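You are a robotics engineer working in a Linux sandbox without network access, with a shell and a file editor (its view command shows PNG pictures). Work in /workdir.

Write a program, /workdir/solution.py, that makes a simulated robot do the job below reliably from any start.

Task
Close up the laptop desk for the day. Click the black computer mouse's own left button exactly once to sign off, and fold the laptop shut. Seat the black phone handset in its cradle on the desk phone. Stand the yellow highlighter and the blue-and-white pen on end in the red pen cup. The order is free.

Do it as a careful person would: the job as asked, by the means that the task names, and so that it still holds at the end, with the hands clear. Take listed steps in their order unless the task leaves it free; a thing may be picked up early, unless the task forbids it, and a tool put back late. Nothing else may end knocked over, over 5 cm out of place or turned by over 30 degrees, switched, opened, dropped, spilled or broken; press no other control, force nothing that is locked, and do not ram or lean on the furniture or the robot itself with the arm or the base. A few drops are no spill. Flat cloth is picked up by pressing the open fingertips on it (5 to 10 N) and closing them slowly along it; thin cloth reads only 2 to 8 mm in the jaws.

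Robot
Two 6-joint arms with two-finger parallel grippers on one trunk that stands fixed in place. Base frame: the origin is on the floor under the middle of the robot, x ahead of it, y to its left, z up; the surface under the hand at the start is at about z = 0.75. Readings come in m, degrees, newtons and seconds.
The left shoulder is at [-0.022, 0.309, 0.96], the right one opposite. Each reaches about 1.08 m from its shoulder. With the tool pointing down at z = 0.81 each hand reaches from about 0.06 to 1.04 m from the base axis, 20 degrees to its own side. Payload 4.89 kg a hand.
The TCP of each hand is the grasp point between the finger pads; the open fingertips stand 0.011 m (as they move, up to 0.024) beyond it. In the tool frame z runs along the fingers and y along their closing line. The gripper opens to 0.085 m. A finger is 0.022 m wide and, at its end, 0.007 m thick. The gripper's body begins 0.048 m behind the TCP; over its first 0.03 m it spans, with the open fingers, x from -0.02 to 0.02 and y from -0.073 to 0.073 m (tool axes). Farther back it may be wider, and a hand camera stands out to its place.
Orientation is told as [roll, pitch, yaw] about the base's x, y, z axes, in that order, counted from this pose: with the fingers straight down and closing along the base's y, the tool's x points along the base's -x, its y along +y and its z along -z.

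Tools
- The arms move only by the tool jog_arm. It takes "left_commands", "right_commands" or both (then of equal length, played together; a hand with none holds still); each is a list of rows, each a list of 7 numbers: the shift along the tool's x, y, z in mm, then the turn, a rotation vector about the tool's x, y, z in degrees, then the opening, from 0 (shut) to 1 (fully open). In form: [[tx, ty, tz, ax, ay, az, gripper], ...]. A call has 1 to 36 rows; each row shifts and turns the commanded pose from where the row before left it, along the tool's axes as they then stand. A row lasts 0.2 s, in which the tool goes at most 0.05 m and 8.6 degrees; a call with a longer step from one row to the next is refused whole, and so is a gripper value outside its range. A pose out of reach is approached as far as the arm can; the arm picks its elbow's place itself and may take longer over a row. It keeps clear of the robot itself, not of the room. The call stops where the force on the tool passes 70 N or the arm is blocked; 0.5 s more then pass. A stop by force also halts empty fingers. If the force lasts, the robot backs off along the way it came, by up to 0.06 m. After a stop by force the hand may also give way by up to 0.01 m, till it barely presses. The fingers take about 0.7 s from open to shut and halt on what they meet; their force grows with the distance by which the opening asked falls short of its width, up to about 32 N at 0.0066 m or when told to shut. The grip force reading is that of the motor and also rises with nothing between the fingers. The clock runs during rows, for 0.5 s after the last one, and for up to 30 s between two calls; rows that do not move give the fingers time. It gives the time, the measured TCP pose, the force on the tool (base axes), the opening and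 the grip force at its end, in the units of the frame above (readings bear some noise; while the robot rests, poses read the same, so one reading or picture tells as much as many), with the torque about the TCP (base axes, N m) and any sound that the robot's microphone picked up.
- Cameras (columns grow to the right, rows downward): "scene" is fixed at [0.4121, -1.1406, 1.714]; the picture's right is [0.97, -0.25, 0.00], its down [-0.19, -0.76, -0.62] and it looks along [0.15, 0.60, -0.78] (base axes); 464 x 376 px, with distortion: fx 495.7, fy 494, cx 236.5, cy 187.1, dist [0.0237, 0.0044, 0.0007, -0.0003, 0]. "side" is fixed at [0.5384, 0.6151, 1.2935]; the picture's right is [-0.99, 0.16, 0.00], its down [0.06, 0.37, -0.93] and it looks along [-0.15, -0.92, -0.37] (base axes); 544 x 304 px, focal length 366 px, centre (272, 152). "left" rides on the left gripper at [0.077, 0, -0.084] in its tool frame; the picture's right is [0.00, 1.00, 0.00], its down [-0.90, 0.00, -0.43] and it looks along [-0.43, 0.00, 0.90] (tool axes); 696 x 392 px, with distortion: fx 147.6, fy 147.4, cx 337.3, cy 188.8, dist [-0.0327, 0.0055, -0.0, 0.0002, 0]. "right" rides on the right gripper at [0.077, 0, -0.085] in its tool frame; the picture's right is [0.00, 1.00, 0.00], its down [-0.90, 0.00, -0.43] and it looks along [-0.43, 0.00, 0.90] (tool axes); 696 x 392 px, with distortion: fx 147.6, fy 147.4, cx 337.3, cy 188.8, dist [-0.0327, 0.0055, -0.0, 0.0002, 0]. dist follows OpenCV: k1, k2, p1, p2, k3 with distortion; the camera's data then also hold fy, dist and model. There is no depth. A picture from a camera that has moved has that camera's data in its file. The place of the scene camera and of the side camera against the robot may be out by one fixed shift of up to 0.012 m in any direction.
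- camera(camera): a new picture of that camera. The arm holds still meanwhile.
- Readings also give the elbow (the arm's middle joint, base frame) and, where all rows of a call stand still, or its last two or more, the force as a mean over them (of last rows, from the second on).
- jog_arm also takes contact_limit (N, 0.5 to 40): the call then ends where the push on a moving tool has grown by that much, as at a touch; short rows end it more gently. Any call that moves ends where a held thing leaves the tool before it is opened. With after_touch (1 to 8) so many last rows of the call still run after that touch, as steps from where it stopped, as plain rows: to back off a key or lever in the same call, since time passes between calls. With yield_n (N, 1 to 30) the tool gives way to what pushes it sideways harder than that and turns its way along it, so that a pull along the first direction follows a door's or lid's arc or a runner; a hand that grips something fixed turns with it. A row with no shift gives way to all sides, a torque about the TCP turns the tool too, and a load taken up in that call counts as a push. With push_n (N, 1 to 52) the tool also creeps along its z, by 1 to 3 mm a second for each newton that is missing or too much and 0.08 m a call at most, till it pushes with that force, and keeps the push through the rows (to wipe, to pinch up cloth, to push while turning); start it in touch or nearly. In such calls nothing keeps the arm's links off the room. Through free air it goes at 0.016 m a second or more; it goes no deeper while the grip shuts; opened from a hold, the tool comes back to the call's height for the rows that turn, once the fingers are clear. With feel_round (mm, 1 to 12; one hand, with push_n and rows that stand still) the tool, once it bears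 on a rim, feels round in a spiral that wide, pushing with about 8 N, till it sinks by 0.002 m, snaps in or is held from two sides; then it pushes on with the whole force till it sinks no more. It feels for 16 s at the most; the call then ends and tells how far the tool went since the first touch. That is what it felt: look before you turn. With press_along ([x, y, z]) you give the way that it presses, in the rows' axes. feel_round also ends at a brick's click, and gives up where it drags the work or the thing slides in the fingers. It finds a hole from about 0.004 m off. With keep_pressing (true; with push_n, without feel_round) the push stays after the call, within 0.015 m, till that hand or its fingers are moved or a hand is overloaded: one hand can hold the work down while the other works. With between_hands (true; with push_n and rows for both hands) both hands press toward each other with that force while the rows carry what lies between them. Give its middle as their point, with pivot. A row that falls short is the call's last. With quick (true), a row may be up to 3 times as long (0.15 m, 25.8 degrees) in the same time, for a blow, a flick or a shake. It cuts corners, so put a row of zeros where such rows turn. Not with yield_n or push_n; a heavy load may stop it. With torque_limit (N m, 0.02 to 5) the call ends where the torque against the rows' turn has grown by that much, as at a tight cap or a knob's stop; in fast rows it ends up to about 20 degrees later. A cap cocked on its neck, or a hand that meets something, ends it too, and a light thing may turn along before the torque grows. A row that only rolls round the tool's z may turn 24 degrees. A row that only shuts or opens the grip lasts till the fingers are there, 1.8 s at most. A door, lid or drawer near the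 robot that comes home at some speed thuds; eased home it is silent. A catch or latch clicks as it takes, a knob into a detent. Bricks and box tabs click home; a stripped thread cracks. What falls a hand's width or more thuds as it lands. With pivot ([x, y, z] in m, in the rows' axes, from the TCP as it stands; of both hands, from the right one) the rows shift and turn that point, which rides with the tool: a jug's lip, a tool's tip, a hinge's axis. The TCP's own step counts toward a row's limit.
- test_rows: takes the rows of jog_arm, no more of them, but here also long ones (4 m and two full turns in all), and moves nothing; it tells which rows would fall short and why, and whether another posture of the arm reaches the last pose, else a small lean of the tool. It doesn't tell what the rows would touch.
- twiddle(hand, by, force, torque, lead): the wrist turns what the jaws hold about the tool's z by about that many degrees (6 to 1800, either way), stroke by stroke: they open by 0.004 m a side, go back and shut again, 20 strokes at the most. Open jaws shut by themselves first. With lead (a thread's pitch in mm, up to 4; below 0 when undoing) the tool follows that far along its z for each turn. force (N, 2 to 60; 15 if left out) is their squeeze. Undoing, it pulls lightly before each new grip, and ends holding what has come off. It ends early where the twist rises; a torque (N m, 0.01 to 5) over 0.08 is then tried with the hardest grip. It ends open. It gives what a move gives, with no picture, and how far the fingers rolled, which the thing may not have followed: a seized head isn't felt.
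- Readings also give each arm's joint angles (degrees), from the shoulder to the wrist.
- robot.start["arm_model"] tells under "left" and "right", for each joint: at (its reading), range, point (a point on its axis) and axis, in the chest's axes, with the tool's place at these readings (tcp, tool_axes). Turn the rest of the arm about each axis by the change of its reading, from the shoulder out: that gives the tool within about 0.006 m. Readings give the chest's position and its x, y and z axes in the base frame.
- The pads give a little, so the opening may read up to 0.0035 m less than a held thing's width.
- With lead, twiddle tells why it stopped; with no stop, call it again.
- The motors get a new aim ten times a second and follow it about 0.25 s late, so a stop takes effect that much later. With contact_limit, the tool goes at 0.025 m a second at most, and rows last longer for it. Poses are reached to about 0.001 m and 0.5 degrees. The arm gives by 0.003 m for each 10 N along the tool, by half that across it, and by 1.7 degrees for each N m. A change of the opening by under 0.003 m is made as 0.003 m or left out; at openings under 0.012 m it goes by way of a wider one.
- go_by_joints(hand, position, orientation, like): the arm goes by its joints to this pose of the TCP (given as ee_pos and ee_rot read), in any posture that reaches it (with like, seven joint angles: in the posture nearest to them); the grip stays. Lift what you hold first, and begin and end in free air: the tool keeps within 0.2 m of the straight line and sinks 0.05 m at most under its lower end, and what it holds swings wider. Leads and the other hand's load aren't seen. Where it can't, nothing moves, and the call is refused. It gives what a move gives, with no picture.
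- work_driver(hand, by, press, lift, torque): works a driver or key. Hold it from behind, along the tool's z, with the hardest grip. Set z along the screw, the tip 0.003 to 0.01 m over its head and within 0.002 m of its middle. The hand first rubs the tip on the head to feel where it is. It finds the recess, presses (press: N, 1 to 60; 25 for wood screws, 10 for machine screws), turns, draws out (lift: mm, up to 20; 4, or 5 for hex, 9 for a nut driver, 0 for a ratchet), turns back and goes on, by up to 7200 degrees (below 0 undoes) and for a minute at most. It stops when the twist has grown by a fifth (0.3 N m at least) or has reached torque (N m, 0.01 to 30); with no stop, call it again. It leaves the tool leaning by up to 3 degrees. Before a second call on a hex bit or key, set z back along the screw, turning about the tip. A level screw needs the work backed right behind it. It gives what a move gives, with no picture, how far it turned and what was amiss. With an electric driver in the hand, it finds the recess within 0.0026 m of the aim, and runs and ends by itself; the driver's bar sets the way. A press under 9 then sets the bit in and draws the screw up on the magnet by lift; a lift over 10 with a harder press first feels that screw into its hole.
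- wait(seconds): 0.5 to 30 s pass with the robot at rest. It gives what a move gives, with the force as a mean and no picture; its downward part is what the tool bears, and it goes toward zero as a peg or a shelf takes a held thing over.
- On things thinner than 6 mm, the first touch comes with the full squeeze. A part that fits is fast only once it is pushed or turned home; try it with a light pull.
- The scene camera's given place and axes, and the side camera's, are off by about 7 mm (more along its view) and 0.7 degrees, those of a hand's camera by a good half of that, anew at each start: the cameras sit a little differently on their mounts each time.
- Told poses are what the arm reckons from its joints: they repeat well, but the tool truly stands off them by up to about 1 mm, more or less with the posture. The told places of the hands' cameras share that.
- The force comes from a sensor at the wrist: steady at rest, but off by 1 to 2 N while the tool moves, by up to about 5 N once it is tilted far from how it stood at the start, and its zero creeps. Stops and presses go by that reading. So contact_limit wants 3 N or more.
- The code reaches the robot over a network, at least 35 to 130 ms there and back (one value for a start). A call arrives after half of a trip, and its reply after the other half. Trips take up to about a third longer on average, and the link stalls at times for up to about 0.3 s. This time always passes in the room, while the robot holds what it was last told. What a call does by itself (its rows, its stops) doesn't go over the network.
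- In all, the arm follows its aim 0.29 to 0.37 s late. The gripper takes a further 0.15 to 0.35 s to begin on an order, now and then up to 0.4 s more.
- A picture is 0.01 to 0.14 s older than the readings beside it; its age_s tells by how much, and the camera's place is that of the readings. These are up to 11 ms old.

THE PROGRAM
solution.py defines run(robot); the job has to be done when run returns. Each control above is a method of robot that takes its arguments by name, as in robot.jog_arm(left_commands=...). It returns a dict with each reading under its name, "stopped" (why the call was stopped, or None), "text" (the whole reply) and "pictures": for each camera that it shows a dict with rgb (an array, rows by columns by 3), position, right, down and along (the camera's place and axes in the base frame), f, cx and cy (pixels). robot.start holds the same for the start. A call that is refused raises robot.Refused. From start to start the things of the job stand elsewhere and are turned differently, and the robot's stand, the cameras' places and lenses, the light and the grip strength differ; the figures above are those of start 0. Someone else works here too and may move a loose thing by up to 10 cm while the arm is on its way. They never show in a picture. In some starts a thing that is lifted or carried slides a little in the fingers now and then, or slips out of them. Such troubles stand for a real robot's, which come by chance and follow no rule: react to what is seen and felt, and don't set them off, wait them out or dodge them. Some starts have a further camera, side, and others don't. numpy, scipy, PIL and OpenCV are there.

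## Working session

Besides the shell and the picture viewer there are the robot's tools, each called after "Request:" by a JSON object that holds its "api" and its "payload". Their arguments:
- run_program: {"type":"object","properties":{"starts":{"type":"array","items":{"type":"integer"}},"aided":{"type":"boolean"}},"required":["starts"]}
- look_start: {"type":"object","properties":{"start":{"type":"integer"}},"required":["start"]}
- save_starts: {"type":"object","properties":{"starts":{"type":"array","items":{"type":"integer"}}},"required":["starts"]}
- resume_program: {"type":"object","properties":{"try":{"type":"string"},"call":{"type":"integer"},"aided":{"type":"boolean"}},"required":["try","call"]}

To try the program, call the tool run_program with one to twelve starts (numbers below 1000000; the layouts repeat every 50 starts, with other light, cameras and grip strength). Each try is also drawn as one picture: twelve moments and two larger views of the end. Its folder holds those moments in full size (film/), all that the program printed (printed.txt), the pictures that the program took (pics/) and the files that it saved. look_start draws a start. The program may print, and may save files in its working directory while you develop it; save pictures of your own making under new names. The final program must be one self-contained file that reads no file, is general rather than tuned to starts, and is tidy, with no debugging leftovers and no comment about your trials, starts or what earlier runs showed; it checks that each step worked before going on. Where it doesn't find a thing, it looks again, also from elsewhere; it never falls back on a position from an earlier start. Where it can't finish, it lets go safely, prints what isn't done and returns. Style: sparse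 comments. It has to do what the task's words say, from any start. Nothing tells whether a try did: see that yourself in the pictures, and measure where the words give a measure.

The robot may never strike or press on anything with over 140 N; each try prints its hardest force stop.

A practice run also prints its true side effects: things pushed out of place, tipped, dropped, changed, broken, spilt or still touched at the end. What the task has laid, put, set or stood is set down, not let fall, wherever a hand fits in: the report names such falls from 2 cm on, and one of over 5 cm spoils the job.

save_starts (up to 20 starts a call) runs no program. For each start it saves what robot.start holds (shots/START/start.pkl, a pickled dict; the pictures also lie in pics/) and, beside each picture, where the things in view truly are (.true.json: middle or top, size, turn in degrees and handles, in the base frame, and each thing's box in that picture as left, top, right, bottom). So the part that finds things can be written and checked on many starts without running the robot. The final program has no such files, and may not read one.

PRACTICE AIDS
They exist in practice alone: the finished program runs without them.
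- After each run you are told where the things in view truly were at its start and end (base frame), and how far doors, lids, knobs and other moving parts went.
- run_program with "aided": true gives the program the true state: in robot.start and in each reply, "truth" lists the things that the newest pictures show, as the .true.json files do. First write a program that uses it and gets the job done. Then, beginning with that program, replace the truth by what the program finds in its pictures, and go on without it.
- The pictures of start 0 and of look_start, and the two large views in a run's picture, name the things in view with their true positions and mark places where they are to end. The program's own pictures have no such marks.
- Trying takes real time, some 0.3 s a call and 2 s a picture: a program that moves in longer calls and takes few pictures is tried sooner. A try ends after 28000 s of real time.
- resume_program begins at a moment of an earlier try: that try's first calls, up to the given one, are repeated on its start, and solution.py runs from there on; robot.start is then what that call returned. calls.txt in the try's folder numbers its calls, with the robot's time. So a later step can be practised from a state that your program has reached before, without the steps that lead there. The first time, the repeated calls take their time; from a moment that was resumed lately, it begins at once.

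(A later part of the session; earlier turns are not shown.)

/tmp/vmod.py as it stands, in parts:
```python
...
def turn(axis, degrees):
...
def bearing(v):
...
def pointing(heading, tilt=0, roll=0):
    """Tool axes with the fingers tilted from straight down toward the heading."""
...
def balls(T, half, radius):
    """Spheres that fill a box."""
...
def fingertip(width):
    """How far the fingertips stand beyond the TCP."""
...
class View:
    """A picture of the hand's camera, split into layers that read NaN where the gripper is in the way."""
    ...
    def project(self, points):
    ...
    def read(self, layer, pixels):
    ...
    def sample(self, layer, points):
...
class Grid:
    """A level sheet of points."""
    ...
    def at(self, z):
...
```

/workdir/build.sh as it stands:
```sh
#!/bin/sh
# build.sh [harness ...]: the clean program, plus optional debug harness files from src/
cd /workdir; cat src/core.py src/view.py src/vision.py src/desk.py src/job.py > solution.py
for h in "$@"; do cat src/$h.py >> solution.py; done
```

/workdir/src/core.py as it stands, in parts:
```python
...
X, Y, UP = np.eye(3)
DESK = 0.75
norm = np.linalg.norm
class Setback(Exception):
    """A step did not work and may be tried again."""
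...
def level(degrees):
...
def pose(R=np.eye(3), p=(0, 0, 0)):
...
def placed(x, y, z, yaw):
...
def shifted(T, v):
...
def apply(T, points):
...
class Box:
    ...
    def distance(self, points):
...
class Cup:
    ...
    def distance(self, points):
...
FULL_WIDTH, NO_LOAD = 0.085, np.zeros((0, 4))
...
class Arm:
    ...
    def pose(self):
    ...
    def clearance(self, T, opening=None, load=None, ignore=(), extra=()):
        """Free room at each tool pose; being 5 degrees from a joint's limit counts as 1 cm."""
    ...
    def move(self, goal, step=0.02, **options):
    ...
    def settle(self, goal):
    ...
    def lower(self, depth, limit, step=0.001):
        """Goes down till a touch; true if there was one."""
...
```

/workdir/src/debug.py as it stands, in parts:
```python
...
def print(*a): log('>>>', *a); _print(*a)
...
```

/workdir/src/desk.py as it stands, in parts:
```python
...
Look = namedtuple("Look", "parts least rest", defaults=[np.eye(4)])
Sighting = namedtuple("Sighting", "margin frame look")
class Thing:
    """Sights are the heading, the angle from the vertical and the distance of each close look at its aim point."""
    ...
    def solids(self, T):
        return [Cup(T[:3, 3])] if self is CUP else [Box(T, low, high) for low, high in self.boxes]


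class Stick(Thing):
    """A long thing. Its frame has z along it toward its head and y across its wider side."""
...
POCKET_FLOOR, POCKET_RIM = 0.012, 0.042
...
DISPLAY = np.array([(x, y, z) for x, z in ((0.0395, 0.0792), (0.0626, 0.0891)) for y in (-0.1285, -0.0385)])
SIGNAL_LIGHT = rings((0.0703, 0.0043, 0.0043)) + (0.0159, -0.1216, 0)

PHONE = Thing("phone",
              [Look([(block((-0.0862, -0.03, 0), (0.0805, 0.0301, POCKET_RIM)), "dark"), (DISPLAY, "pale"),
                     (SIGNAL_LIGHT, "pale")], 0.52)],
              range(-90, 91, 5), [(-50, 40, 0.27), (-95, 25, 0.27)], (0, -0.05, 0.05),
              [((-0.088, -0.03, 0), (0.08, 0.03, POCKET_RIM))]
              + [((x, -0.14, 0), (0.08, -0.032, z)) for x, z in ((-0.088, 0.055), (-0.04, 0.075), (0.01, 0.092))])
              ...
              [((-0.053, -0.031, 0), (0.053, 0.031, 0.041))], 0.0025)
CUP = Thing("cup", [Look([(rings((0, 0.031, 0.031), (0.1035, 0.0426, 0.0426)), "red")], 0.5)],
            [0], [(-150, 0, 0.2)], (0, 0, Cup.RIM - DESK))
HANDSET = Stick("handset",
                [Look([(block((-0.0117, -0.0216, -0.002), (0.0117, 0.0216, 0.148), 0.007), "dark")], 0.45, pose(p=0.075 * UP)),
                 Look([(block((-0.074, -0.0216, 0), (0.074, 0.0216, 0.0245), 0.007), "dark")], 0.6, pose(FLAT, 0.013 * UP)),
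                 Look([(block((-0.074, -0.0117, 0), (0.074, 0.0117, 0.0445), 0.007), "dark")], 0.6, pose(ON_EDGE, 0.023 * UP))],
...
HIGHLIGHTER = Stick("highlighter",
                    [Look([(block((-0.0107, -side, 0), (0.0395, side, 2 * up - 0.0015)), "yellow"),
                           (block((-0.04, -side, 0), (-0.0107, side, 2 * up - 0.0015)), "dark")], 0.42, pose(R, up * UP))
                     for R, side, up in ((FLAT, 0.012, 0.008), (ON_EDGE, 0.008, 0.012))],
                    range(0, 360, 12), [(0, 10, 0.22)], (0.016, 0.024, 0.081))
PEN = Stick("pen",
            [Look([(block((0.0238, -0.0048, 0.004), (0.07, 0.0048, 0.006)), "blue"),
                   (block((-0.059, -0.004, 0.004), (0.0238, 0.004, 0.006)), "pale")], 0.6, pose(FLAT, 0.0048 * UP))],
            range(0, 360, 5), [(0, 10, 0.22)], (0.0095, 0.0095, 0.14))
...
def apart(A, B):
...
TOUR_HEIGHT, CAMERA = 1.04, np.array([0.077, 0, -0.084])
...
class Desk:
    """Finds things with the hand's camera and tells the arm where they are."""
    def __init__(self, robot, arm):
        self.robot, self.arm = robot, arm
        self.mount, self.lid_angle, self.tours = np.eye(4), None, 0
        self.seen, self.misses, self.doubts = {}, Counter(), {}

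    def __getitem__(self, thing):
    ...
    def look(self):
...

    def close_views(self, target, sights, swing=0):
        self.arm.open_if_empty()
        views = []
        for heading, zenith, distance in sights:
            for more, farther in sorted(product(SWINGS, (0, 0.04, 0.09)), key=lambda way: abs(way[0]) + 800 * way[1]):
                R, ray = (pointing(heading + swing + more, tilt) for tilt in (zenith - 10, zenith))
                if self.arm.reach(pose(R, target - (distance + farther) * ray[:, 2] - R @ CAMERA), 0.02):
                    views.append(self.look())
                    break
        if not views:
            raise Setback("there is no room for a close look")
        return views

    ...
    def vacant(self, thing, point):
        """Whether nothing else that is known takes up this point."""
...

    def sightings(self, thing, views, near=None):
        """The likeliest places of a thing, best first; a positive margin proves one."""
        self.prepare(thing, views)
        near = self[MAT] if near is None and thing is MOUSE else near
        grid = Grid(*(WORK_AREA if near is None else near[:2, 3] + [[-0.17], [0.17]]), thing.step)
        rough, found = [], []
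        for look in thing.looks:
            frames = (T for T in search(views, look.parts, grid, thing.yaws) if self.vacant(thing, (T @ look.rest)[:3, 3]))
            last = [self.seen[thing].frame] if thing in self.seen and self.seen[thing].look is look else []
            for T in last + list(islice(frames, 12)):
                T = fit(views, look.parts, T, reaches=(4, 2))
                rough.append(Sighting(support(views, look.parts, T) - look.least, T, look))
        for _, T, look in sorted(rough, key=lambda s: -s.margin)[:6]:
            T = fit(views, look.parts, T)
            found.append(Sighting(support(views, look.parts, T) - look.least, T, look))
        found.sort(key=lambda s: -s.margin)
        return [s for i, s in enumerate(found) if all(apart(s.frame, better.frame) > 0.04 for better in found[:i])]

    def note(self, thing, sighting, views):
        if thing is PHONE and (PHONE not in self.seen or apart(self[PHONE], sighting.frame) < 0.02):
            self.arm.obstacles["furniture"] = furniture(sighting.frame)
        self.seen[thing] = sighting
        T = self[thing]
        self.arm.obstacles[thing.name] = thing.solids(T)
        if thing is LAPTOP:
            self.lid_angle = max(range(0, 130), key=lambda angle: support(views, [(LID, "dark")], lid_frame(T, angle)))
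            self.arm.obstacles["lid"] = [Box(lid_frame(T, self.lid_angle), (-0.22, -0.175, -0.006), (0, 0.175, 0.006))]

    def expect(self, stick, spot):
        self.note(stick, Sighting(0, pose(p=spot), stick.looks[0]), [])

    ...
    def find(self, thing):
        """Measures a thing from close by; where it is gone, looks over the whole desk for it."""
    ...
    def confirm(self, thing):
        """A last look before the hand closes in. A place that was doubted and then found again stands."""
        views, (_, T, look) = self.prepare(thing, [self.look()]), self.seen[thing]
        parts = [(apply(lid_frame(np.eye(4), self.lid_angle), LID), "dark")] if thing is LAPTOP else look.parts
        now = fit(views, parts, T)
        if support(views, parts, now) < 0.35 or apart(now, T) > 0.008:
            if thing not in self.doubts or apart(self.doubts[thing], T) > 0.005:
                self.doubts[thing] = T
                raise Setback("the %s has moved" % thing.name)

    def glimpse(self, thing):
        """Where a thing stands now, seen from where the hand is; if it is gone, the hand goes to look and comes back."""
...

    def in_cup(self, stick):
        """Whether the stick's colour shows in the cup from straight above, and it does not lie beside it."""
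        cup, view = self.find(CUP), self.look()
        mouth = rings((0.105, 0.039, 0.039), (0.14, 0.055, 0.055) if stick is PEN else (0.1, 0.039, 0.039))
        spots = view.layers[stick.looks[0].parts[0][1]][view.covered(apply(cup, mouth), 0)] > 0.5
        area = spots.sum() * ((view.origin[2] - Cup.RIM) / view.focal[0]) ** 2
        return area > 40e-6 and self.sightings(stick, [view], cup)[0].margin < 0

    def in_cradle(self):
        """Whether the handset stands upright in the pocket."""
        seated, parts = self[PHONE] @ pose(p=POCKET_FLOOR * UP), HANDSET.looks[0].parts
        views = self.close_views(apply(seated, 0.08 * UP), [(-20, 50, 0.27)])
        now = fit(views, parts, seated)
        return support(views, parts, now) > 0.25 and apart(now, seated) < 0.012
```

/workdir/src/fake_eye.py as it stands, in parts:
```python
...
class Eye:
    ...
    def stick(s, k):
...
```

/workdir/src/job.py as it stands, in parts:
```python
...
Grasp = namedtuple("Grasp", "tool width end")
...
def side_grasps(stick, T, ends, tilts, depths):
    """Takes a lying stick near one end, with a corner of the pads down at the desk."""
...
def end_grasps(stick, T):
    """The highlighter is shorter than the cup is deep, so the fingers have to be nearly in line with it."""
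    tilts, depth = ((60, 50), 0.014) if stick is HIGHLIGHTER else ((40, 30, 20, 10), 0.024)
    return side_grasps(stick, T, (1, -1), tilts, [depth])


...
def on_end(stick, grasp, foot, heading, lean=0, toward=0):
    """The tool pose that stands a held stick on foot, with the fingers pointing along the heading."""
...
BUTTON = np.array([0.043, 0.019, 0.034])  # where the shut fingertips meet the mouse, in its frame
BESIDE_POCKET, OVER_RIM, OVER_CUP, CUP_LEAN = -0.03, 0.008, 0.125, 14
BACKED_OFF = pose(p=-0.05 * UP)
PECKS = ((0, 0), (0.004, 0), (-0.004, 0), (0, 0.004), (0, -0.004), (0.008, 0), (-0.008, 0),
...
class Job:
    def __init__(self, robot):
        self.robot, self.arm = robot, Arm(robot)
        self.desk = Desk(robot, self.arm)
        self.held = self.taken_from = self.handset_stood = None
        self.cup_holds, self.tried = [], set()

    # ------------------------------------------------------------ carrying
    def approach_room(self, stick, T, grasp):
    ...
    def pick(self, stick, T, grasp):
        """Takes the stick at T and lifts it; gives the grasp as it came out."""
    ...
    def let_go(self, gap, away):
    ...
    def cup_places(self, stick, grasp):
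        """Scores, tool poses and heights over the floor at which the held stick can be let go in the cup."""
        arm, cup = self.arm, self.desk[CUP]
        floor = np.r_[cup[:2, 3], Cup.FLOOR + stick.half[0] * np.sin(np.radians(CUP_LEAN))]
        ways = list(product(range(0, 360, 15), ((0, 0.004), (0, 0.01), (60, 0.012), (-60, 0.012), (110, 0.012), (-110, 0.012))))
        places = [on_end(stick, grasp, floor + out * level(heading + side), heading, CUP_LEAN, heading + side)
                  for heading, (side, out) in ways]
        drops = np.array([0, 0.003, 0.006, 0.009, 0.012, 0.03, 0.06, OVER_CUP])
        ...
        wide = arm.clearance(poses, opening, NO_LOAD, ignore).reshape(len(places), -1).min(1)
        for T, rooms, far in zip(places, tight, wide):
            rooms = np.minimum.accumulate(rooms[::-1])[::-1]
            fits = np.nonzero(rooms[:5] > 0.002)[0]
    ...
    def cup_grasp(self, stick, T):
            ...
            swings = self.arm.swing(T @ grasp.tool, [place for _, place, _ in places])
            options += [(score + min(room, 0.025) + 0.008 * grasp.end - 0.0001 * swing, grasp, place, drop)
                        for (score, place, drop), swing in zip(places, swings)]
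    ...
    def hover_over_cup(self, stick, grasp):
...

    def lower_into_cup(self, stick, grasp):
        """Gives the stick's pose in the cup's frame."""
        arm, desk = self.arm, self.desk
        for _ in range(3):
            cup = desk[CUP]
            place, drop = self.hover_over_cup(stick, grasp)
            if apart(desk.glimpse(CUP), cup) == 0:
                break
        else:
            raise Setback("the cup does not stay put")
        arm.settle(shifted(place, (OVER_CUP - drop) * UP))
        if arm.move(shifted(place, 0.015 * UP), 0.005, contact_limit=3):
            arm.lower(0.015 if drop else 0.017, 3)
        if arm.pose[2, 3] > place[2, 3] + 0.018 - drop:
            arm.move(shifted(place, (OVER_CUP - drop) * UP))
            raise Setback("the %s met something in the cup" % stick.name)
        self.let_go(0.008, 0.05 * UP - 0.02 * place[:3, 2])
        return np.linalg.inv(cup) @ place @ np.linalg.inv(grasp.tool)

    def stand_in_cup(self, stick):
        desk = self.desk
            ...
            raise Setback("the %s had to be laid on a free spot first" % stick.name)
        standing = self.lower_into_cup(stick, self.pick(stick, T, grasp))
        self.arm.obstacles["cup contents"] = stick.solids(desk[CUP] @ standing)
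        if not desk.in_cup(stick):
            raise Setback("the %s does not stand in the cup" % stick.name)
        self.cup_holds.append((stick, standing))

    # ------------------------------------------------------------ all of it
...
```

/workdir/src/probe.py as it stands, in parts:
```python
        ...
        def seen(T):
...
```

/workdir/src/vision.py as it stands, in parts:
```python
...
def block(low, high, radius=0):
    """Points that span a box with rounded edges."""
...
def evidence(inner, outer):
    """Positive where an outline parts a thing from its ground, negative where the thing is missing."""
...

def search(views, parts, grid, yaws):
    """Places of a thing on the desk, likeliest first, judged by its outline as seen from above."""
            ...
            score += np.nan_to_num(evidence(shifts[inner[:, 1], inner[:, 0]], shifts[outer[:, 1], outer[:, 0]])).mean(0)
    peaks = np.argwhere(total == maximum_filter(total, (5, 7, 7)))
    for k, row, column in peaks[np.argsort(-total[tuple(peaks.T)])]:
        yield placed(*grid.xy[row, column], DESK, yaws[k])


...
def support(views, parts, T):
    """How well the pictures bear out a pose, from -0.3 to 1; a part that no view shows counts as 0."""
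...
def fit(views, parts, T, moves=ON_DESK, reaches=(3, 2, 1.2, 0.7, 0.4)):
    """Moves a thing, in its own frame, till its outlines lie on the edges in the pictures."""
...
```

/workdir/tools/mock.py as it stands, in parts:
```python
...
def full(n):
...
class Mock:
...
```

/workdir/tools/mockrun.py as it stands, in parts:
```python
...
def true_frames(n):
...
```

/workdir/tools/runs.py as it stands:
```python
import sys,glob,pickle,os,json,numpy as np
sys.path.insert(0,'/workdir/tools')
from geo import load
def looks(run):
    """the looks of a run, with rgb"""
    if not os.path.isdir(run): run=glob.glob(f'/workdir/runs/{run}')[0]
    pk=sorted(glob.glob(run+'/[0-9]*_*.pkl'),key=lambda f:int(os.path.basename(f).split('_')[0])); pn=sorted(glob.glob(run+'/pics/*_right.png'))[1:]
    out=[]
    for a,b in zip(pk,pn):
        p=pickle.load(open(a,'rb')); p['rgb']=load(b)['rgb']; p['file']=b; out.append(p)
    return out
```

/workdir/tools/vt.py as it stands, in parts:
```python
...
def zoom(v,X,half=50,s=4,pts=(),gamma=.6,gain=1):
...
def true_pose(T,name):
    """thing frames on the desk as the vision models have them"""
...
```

```bash
cd /workdir && cp -r src old/src_ctx5 && python - <<'E'
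import re
def sub(f,a,b):
    s=open(f).read(); assert s.count(a)==1,(f,a,s.count(a)); open(f,'w').write(s.replace(a,b))
V,D,J,C='src/vision.py','src/desk.py','src/job.py','src/core.py'
sub(V,'''    peaks = np.argwhere(total == maximum_filter(total, (5, 7, 7)))
    for k, row, column in peaks[np.argsort(-total[tuple(peaks.T)])]:
        yield placed(*grid.xy[row, column], DESK, yaws[k])
''','''    for k, row, column in peaks(total, (5, 7, 7)):
        yield placed(*grid.xy[row, column], DESK, yaws[k])


def search_post(views, grid):
    """Places of a tall, slim and dark thing, likeliest first, judged by the stripe that it makes in each view."""
    total = 0
    for view, z in product(views, (0.02, 0.055, 0.09, 0.125)):
        middle = grid.at(DESK + z)
        across = np.cross(middle - view.origin, UP)
        across *= 0.032 / (norm(across, axis=2, keepdims=True) + 1e-9)
        inner, left, right = (view.sample("dark", middle + side * across) for side in (0, 1, -1))
        total += np.nan_to_num(evidence(inner, np.fmax(left, right)))
    for (row, column), yaw in product(peaks(cv2.GaussianBlur(total, (0, 0), 1), 7), range(0, 180, 45)):
        yield placed(*grid.xy[row, column], DESK, yaw)
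''')
sub(V,'''def search(views, parts, grid, yaws):''','''def peaks(scores, size):
    cells = np.argwhere(scores == maximum_filter(scores, size))
    return cells[np.argsort(-scores[tuple(cells.T)])]


def search(views, parts, grid, yaws):''')
sub(D,'''        return [Cup(T[:3, 3])] if self is CUP else [Box(T, low, high) for low, high in self.boxes]

''','''        return [Box(T, low, high) for low, high in self.boxes]


class PenCup(Thing):
    def solids(self, T):
        return [Cup(T[:3, 3])]

''')
sub(D,'CUP = Thing("cup", [Look(','CUP = PenCup("cup", [Look(')
sub(D,'''            [0], [(-150, 0, 0.2)]''','''             [0], [(-150, 0, 0.2)]''')
sub(D,'''HANDSET = Stick("handset",
                [Look([(block((-0.0117, -0.0216, -0.002), (0.0117, 0.0216, 0.148), 0.007), "dark")], 0.45, pose(p=0.075 * UP)),
''','''STANDING = Look([(block((-0.0117, -0.0216, -0.002), (0.0117, 0.0216, 0.148), 0.007), "dark")], 0.45, pose(p=0.075 * UP))
HANDSET = Stick("handset",
                [STANDING,
''')
sub(D,'''        self.seen, self.misses, self.doubts = {}, Counter(), {}
''','''        self.seen, self.misses, self.doubts, self.cup_holds = {}, Counter(), {}, {}
''')
sub(D,'''    def close_views(self, target, sights, swing=0):''','''    def in_sight(self, eye, target):
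        ray = np.linspace(eye, (eye + target) / 2, 8)
        return all(shape.distance(ray).min() > 0.025 for shape in self.arm.obstacles["furniture"])

    def close_views(self, target, sights, swing=0):''')
sub(D,'''                if self.arm.reach(pose(R, target - (distance + farther) * ray[:, 2] - R @ CAMERA), 0.02):
''','''                eye = target - (distance + farther) * ray[:, 2]
                if self.in_sight(eye, target) and self.arm.reach(pose(R, eye - R @ CAMERA), 0.02):
''')
sub(D,'''    def sightings(self, thing, views, near=None):''','''    def candidates(self, thing, look, views, grid):
        if thing in self.seen and self.seen[thing].look is look:
            yield self.seen[thing].frame
        searches = [search(views, look.parts, grid, thing.yaws)]
        if look is STANDING:
            searches.append(search_post(views, grid))
        for frames in searches:
            yield from islice((T for T in frames if self.vacant(thing, (T @ look.rest)[:3, 3])), 12)

    def sightings(self, thing, views, near=None):''')
sub(D,'''            frames = (T for T in search(views, look.parts, grid, thing.yaws) if self.vacant(thing, (T @ look.rest)[:3, 3]))
            last = [self.seen[thing].frame] if thing in self.seen and self.seen[thing].look is look else []
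            for T in last + list(islice(frames, 12)):
''','''            for T in self.candidates(thing, look, views, grid):
''')
sub(D,'''    def expect(self, stick, spot):''','''        if thing is CUP:
            self.arm.obstacles["cup contents"] = [Box(T @ frame, -half, half) for frame, half in self.cup_holds.values()]

    def expect(self, stick, spot):''')
sub(D,'''(0, 0.175, 0.006))]

        if thing is CUP''','''(0, 0.175, 0.006))]
        if thing is CUP''')
sub(D,'support(views, parts, now) < 0.35','support(views, parts, now) < 0.4')
s=open(D).read(); i=s.index('    def in_cup(self, stick):'); j=s.index('    def in_cradle(self):')
s=s[:i]+'''    def in_cup(self, stick):
        """Looks straight into the cup and notes the room that is taken there; true if the stick is among it."""
        cup, view = self.find(CUP), self.look()
        self.cup_holds = {}
        for inmate, reach in ((HIGHLIGHTER, 0.039), (PEN, 0.055)):
            top = Cup.FLOOR - DESK + 2 * inmate.half[2]
            points = Grid((-reach, -reach), (reach, reach), 0.002).at(top - 0.01)
            coloured = view.sample(inmate.looks[0].parts[0][1], apply(cup, points)) > 0.5
            spots = points[coloured & (norm(points[..., :2], axis=2) < reach), :2]
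            if len(spots) > 10:
                middle, size, yaw = cv2.minAreaRect(np.float32([(0, 0), *spots]))
                self.cup_holds[inmate] = placed(*middle, top / 2, yaw), np.r_[size, top] / 2
        self.note(CUP, self.seen[CUP], [view])
        return stick in self.cup_holds and self.sightings(stick, [view], cup)[0].margin < 0

'''+s[j:]
open(D,'w').write(s)

sub(J,'''    return side_grasps(stick, T, (1, -1), tilts, [depth])''','''    return side_grasps(stick, T, [1], tilts, [depth])''')
sub(J,'''    """The highlighter is shorter than the cup is deep, so the fingers have to be nearly in line with it."""''','''    """By the head. The highlighter is shorter than the cup is deep, so the fingers go nearly in line with it."""''')
sub(J,'''BESIDE_POCKET, OVER_RIM, OVER_CUP, CUP_LEAN = -0.03, 0.008, 0.125, 14
''','''BESIDE_POCKET, OVER_RIM, OVER_CUP = -0.03, 0.008, 0.125
# Ways to stand in the cup: the side, counted from the fingers' heading, how far out the foot is, and the lean.
STANCES = {HIGHLIGHTER: [(0, 0.004, 14), (0, 0.01, 14)] + [(side, 0.012, 14) for side in (60, -60, 110, -110)],
           PEN: [(side, 0.019, 6) for side in range(0, 360, 45)]}
''')
sub(J,"        self.cup_holds, self.tried = [], set()\n","        self.tried = set()\n")
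s=open(J).read(); i=s.index("        arm, cup = self.arm, self.desk[CUP]\n"); j=s.index("        for T, rooms, far in zip(places, tight, wide):")
s=s[:i]+'''        arm, floor = self.arm, np.r_[self.desk[CUP][:2, 3], Cup.FLOOR + stick.half[0] / 4]
        places = [on_end(stick, grasp, floor + out * level(heading + side), heading, lean, heading + side)
                  for heading, (side, out, lean) in product(range(0, 360, 15), STANCES[stick])]
        drops = np.array([0, 0.003, 0.006, 0.009, 0.012, 0.03, 0.06, OVER_CUP])
        poses = [shifted(T, drop * UP) for T in places for drop in drops]
        opening, load, wall = grasp.width + 0.008, stick.load(grasp.tool), Cup(floor, hollow=True)
        tight = arm.clearance(poses, opening, load, ("cup", "desk", stick.name), [wall]).reshape(len(places), -1)
        wide = arm.clearance(poses, opening, NO_LOAD, ("cup", "cup contents", stick.name)).reshape(len(places), -1).min(1)
'''+s[j:]
s=s.replace("min(room, 0.025) + 0.008 * grasp.end - 0.0001 * swing","min(room, 0.025) - 0.0001 * swing")
i=s.index("    def lower_into_cup(self"); j=s.index("    def stand_in_cup(self")
s=s[:i]+'''    def lower_into_cup(self, stick, grasp):
        arm, desk = self.arm, self.desk
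        for _ in range(4):
            cup = desk[CUP]
            place, drop = self.hover_over_cup(stick, grasp)
            if apart(desk.glimpse(CUP), cup) > 0.001:
                continue
            over, standing = shifted(place, (OVER_CUP - drop) * UP), place @ np.linalg.inv(grasp.tool)
            arm.settle(over)
            if arm.move(shifted(place, 0.015 * UP), 0.005, contact_limit=3):
                arm.lower(0.015 if drop else 0.017, 3)
            if arm.pose[2, 3] < place[2, 3] + 0.018 - drop:
                self.let_go(0.008, 0.05 * UP - 0.02 * place[:3, 2])
                arm.obstacles["cup contents"] += stick.solids(standing)
                return
            arm.move(over)
            arm.obstacles["cup contents"].append(Box(standing, -stick.half, stick.half * (1, 1, 0)))
        raise Setback("the %s does not go into the cup" % stick.name)

'''+s[j:]
open(J,'w').write(s)
sub(J,'''        standing = self.lower_into_cup(stick, self.pick(stick, T, grasp))
        self.arm.obstacles["cup contents"] = stick.solids(desk[CUP] @ standing)
''','''        self.lower_into_cup(stick, self.pick(stick, T, grasp))
''')
sub(J,"        self.cup_holds.append((stick, standing))\n","")
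E
./build.sh; cat > exp/incup.py <<'E'
import sys; sys.path[:0]=['/workdir/tools']
from vt import *
class A: obstacles={'desk':[Box(pose(),(-1,-2,0),(2,2,DESK))]}
for run in sorted(glob.glob('/workdir/runs/01[015]_*')):
    out=[]
    for p in looks(run):
        if p['tag'] in('in_cup pen','in_cup highlighter'):
            v=View(p,p['pose'],p['width'],p['mount']); D=Desk(None,A()); cup=true_pose(p['truth'],'cup'); D.seen[CUP]=Sighting(0,cup,CUP.looks[0]); D.find=lambda t:cup; D.look=lambda:v; D.sightings=lambda *a:[Sighting(-1,0,0)]
            D.in_cup(PEN); o=' '.join('%s%s%s'%(k.name[0],(f[:2,3]*1000).round().astype(int),(h[:2]*2000).round().astype(int)) for k,(f,h) in D.cup_holds.items())+'/'+''.join(n[0] for n in('highlighter','pen') if n in p['truth'] and abs(p['truth'][n]['tilt']-90)>30)
            if o not in out: out.append(o)
    print(run[-11:],out[:5])
    out=[]
    for p in looks(run):
        if 'in_cradle' in p['tag'] or p['tag']=='phone':
            v=View(p,p['pose'],p['width'],p['mount']); parts=STANDING.parts; rng=np.random.default_rng(0); r=[]
            for reaches in ((3,2,1.2,.7,.4),(1.5,1,.5)):
                s=[]
                for i in range(8):
                    T=shifted(true_pose(p['truth'],'phone'),(*rng.normal(0,.003,2),.012)); N=fit([v],parts,T,reaches=reaches); s.append((support([v],parts,N),apart(N,T)*1000))
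                s=np.array(s); r.append('%.2f-%.2f d%.0f'%(s[:,0].min(),s[:,0].max(),s[:,1].max()))
            if p['tag']!='phone' or not out: out.append((p['tag'][:4],*r))
    print('    ',out)
E
OMP_NUM_THREADS=1 python exp/incup.py
```

```text
/010_start0 ['/', 'p[-13  22][11 50]/p']
     [('phon', '0.19-0.28 d25', '0.18-0.26 d11'), ('in_c', '0.51-0.53 d7', '0.52-0.55 d5')]
/010_start4 ['/', 'h[ 4 -9][28 21]/h', 'h[ 4 -9][27 21] p[-7 21][10 44]/hp']
     [('phon', '0.26-0.36 d20', '0.24-0.29 d13'), ('in_c', '0.21-0.39 d21', '0.30-0.39 d17'), ('in_c', '0.21-0.36 d21', '0.28-0.36 d11'), ('in_c', '0.23-0.39 d21', '0.10-0.40 d15'), ('in_c', '0.62-0.64 d7', '0.62-0.64 d5')]
/010_start6 ['/', 'h[ 12 -11][24 33]/h', 'h[ 12 -11][24 31]/h', 'h[ 12 -11][24 31] p[-7 23][10 49]/hp']
     [('phon', '0.13-0.30 d24', '0.12-0.25 d12'), ('in_c', '0.49-0.51 d7', '0.49-0.51 d6')]
/010_start8 ['/', 'p[-9 23][11 48]/p']
     [('phon', '0.24-0.39 d23', '0.23-0.38 d12'), ('in_c', '0.45-0.50 d21', '0.49-0.51 d5')]
011_start16 ['/', 'h[  0 -15][31 22]/h', 'h[ -1 -15][31 24]/h', 'h[ -1 -15][31 24] p[-14  20][10 48]/hp']
     [('phon', '0.21-0.29 d20', '0.09-0.25 d13'), ('in_c', '0.55-0.56 d7', '0.55-0.56 d6')]
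011_start36 ['/', 'h[  6 -15][25 33]/h', 'h[  5 -16][26 32]/h', 'h[  6 -15][24 33] p[-15  19][10 48]/hp']
     [('phon', '0.18-0.28 d18', '0.17-0.28 d13'), ('in_c', '0.54-0.56 d9', '0.53-0.55 d7')]
/011_start4 ['/']
     [('phon', '0.25-0.40 d23', '0.24-0.28 d10'), ('in_c', '0.59-0.62 d8', '0.60-0.61 d7')]
/015_start0 ['/', 'h[ 3 -1][17 25]/h', 'h[ 3 -2][17 24]/h', 'h[ 4 -1][18 24]/h', 'h[ 4 -1][16 24]/h']
     [('phon', '0.21-0.29 d20', '0.13-0.27 d13'), ('in_c', '0.39-0.52 d19', '0.49-0.52 d4')]
015_start36 ['/', 'h[ 1 17][33 24]/h', 'h[ 0 18][34 25]/h', 'h[ 0 18][33 25] p[  6 -22][10 45]/hp']
     [('phon', '0.27-0.30 d22', '0.13-0.28 d14'), ('in_c', '0.47-0.57 d19', '0.51-0.53 d7'), ('in_c', '0.49-0.52 d17', '0.50-0.51 d6')]
/015_start4 ['/', 'h[ 5 -9][28 21]/h', 'h[  4 -10][29 21]/h', 'h[  4 -10][28 21] p[-8 22][ 9 46]/hp']
     [('phon', '0.30-0.31 d12', '0.28-0.32 d10'), ('in_c', '0.58-0.63 d9', '0.59-0.61 d9')]
/015_start8 ['/', 'h[  0 -16][33 26]/h', 'h[  0 -16][33 26] p[-9 22][11 47]/hp']
     [('phon', '0.25-0.35 d24', '0.18-0.32 d12'), ('in_c', '0.57-0.62 d9', '0.55-0.66 d7')]
```

```bash
cd /workdir && cat > exp/incr.py <<'E'
import sys; sys.path[:0]=['/workdir/tools']
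from vt import *
res={}
for run in sorted(glob.glob('/workdir/runs/01[015]_*')):
    for p in looks(run):
        if 'in_cradle' in p['tag'] or p['tag']=='phone':
            v=View(p,p['pose'],p['width'],p['mount']); P=true_pose(p['truth'],'phone'); h=p['truth']['phone handset']; truth=norm(np.array(h['centre'][:2])-P[:2,3])<.01
            if abs(apply(np.linalg.inv(P),v.origin)[0])<.12: continue
            for z in (-.002,.06,.1):
                parts=[(block((-0.0117, -0.0216, z), (0.0117, 0.0216, 0.148), 0.007), "dark")]; rng=np.random.default_rng(0)
                for i in range(8):
                    T=shifted(P,(*rng.normal(0,.003,2),.012)); N=fit([v],parts,T,reaches=(1.5,1,.5)); res.setdefault((z,truth,p['tag'][:4]),[]).append((support([v],parts,N),apart(N,T)*1000))
for k in sorted(res): s=np.array(res[k]); print(k,len(s),'%.2f-%.2f d%.0f'%(s[:,0].min(),s[:,0].max(),s[:,1].max()))
E
OMP_NUM_THREADS=1 python exp/incr.py
```

```text
(-0.002, np.False_, 'in_c') 24 0.10-0.40 d18
(-0.002, np.False_, 'phon') 144 0.03-0.43 d15
(-0.002, np.True_, 'in_c') 96 0.05-0.64 d11
(0.06, np.False_, 'in_c') 24 0.00-0.32 d15
(0.06, np.False_, 'phon') 144 0.16-0.43 d11
(0.06, np.True_, 'in_c') 96 -0.01-0.73 d8
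(0.1, np.False_, 'in_c') 24 0.16-0.25 d17
(0.1, np.False_, 'phon') 144 0.05-0.31 d11
(0.1, np.True_, 'in_c') 96 0.17-0.76 d9
```

```bash
cd /workdir && sed -i 's/for z in (-.002,.06,.1):/for z,re in ((.1,(3,2,1.2,.7,.4)),(.1,(2,1.2,.7)),(.085,(2,1.2,.7))):/; s/reaches=(1.5,1,.5)); res.setdefault((z,truth/reaches=re); res.setdefault((z,re,truth/' exp/incr.py && sed -i 's/s\[:,1\].max()))$/s[:,1].max()),np.percentile(s[:,0],(3,10,50))*100,np.percentile(s[:,1],(50,90,97)))/' exp/incr.py && OMP_NUM_THREADS=1 python exp/incr.py
```

```text
(0.085, (2, 1.2, 0.7), np.False_, 'in_c') 24 0.05-0.30 d15 [ 4.7  5.7 25.6] [11.1 13.  14. ]
(0.085, (2, 1.2, 0.7), np.False_, 'phon') 144 0.10-0.37 d14 [15.2 18.7 23.6] [ 6.8 12.2 13.5]
(0.085, (2, 1.2, 0.7), np.True_, 'in_c') 96 0.63-0.74 d9 [65.4 66.3 70.6] [3.7 6.9 8.3]
(0.1, (2, 1.2, 0.7), np.False_, 'in_c') 24 0.16-0.26 d22 [17.3 18.1 22.7] [19.  20.4 21.3]
(0.1, (2, 1.2, 0.7), np.False_, 'phon') 144 0.10-0.31 d14 [14.1 18.3 25. ] [ 9.4 11.9 12.7]
(0.1, (2, 1.2, 0.7), np.True_, 'in_c') 96 0.66-0.76 d9 [66.7 67.4 70.2] [3.5 6.9 7.8]
(0.1, (3, 2, 1.2, 0.7, 0.4), np.False_, 'in_c') 24 0.21-0.34 d29 [20.9 21.1 28.3] [23.6 27.1 28.1]
(0.1, (3, 2, 1.2, 0.7, 0.4), np.False_, 'phon') 144 0.13-0.33 d26 [19.7 21.9 26.5] [13.3 18.7 20.7]
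(0.1, (3, 2, 1.2, 0.7, 0.4), np.True_, 'in_c') 96 0.65-0.76 d10 [66.  67.2 70.1] [3.7 6.9 8. ]
```

```bash
cd /workdir && python - <<'E'
def sub(f,a,b):
    s=open(f).read(); assert s.count(a)==1,(f,a,s.count(a)); open(f,'w').write(s.replace(a,b))
D='src/desk.py'
s=open(D).read(); i=s.index('    def in_cradle(self):')
s=s[:i]+'''    def in_cradle(self):
        """Whether the handset's head shows where it is when the handset stands in the pocket."""
        seated, parts = self[PHONE] @ pose(p=POCKET_FLOOR * UP), [(HANDSET_HEAD, "dark")]
        views = self.close_views(apply(seated, 0.08 * UP), [(-20, 50, 0.27)])
        now = fit(views, parts, seated)
        return support(views, parts, now) > 0.48 and apart(now, seated) < 0.012
'''
open(D,'w').write(s)
sub(D,'''SIGNAL_LIGHT = ''','''HANDSET_HEAD = block((-0.0117, -0.0216, 0.1), (0.0117, 0.0216, 0.148), 0.007)
SIGNAL_LIGHT = ''')
E
./build.sh; cat > exp/sights.py <<'E'
import sys,os; sys.path[:0]=['/workdir/tools','/workdir']
from mockrun import *
for n in (0,4,8,36):
    m=Mock(n); F,look=true_frames(n); J=Job(m); D=J.desk; S.support=lambda v,p,T:-abs(np.degrees(np.arctan2(T[0,2],T[2,2]))-75)
    for th in F: D.note(th,Sighting(0,F[th],look[th]),[])
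    target=apply(F[PHONE],PHONE.aim); print(n)
    for zen in (10,20,30,40,50):
        o=''
        for h in range(-120,41,10):
            c='.'
            for d in (.36,.31,.27):
                R,ray=pointing(h,zen-10),pointing(h,zen); eye=target-d*ray[:,2]
                if D.in_sight(eye,target) and J.arm.clearance([pose(R,eye-R@CAMERA)])[0]>.02: c={.36:'f',.31:'m',.27:'N'}[d]
            o+=c
        print('  ',zen,o)
E
python exp/sights.py; echo "      -120..40 step 10"
```

```text
0
   10 .................
   20 ..........fff....
   30 ....mmmm.........
   40 .mmmNNN..........
   50 .mf.fmNf.........
4
   10 .................
   20 ..........fff....
   30 ....mmmm.f.......
   40 .mmmNNN..........
   50 .mf.fmNf.........
8
   10 .................
   20 ..........f......
   30 ....mmmm.f.......
   40 ..mmNNN..........
   50 ..f.fmNf.........
36
   10 .................
   20 .................
   30 .....mmm.f.......
   40 ...mNNN..........
   50 ....fmNf.........
      -120..40 step 10
```

```bash
cd /workdir && sed -i 's/\[(-50, 40, 0.27), (-95, 25, 0.27)\]/[(-50, 40, 0.27), (-90, 40, 0.3)]/' src/desk.py && ./build.sh && cat > exp/lying.py <<'E'
import sys,os; sys.path[:0]=['/workdir/tools','/workdir']
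from mockrun import *
n=0; m=Mock(n); F,look=true_frames(n); J=Job(m); D=J.desk; S.support=lambda v,p,T:-abs(np.degrees(np.arctan2(T[0,2],T[2,2]))-75)
for th in F: D.note(th,Sighting(0,F[th],look[th]),[])
rng=np.random.default_rng(1); obs=[s for k,g in J.arm.obstacles.items() if k not in('desk','handset') for s in g]
def grasps(T,ends,tilts,depths,rolls,sides=(0,)):
    st=HANDSET
    for end,tilt,depth,roll,side in product(ends,tilts,depths,rolls,sides):
        along=-end*T[:3,2]; width,height=(2*abs(a@T[:3,:3])@st.half for a in(np.cross(UP,along),UP))
        R=turn(along,side)@pointing(bearing(along),tilt,roll); corner=T[:3,3]-along*(st.half[2]-depth)+(0.001+abs(np.sin(np.radians(side)))*.04-height/2)*UP
        yield Grasp(np.linalg.inv(T)@pose(R,corner-R@(.011*(1 if roll==0 else -1),0,fingertip(width))),width,end)
rows=[]
while len(rows)<60:
    T=placed(rng.uniform(.52,.85),rng.uniform(-.86,-.55),DESK,rng.uniform(0,360))@HANDSET.looks[1].rest
    P=apply(T,balls(np.eye(4),HANDSET.half,.006)[:,:3])
    if min(s.distance(P).min() for s in obs)<.006: continue
    best=lambda *a:max((J.approach_room(HANDSET,T,g) for g in grasps(T,*a)))*1000
    r=[best([1],(45,35,25,15),(.055,.04),[180]),best([1],(45,30,15),(.075,.05,.025),[0,180]),best([1,-1],(0,15,30,45),(.075,.045,.02),[180]),best([1,-1],(0,15,30,45),(.075,.045,.02),[0,180]),best([1,-1],(0,20,40),(.075,.02),[0,180],(-15,15))]
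    rows.append(r); 
    if r[0]<4: print(T[:2,3].round(2),round(bearing(T[:3,2])),np.round(r).astype(int))
print((np.array(rows)>4).mean(0))
E
OMP_NUM_THREADS=1 python exp/lying.py
```

```text
[ 0.52 -0.78] 152 [-6 10 -7 10 19]
[ 0.55 -0.66] 137 [-9 39 62 62 72]
[ 0.56 -0.79] -158 [-19 -18 -21  -9  -1]
[ 0.58 -0.71] 135 [-11  46  28  51  71]
[ 0.59 -0.75] -164 [-5 -4  8 15 23]
[ 0.59 -0.71] 139 [-14  50  27  47  69]
[ 0.59 -0.76] -165 [-15 -11   1  11  20]
[ 0.57 -0.64] 142 [-13  50  70  70  64]
[ 0.59 -0.69] -80 [-14   2  47  47  55]
[ 0.59 -0.75] 138 [-10  39  -6  37  44]
[ 0.55 -0.7 ] -52 [-10  -1  40  58  76]
[ 0.6  -0.77] -15 [-26 -24  17  23  31]
[ 0.56 -0.71] 129 [ 3 42 27 55 76]
[ 0.66 -0.78] 124 [-2  3  3  3 15]
[ 0.54 -0.67] -89 [-13   6  54  60  65]
[ 0.57 -0.68] -65 [ 1 11 60 68 60]
[ 0.52 -0.76] -25 [-36 -34   3  15  35]
[ 0.59 -0.73] -101 [-52 -39  30  35  47]
[0.7        0.85       0.9        0.96666667 0.98333333]
```

```bash
cd /workdir && cat > exp/face.py <<'E'
import sys; sys.path[:0]=['/workdir/tools']
from vt import *
tiles=[]
for run in sorted(glob.glob('/workdir/runs/01[015]_*')):
    k=0
    for p in looks(run):
        if p['tag']!='handset': continue
        h=p['truth']['phone handset']; v=View(p,p['pose'],p['width'],p['mount'])
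        if h['tilt']>10:
            if k>=9: continue
            k=9; c=np.array(h['centre']); v.p=p; tiles.append(cv2.resize(zoom(v,c,half=60,s=2,gamma=.5),(160,240))); continue
        if k>=4: continue
        k+=1; T=placed(*h['centre'],h['yaw']+90); side=np.sign(apply(np.linalg.inv(T),v.origin)[0])
        g=np.stack(np.meshgrid(np.linspace(-.023,.023,40),np.linspace(.075,-.075,120)),-1); P=apply(T,np.dstack([np.full(g.shape[:2],.013*side),g]))
        im=cv2.remap(p['rgb'][...,::-1].copy(),np.float32(v.project(P)),None,cv2.INTER_LINEAR); im=np.uint8(255*(im/255)**.5); im=cv2.resize(im,(60,240)); cv2.putText(im,'+' if side>0 else '-',(2,230),0,.6,(0,255,0),1); tiles.append(im)
w=0; rows=[[]]
for t in tiles:
    if w+t.shape[1]>1320: rows.append([]); w=0
    rows[-1].append(t); w+=t.shape[1]
cv2.imwrite('v/a.png',np.vstack([np.pad(np.hstack(r),((0,0),(0,1320-sum(t.shape[1] for t in r)),(0,0))) for r in rows]))
E
python exp/face.py
```

```text
(no output)
```

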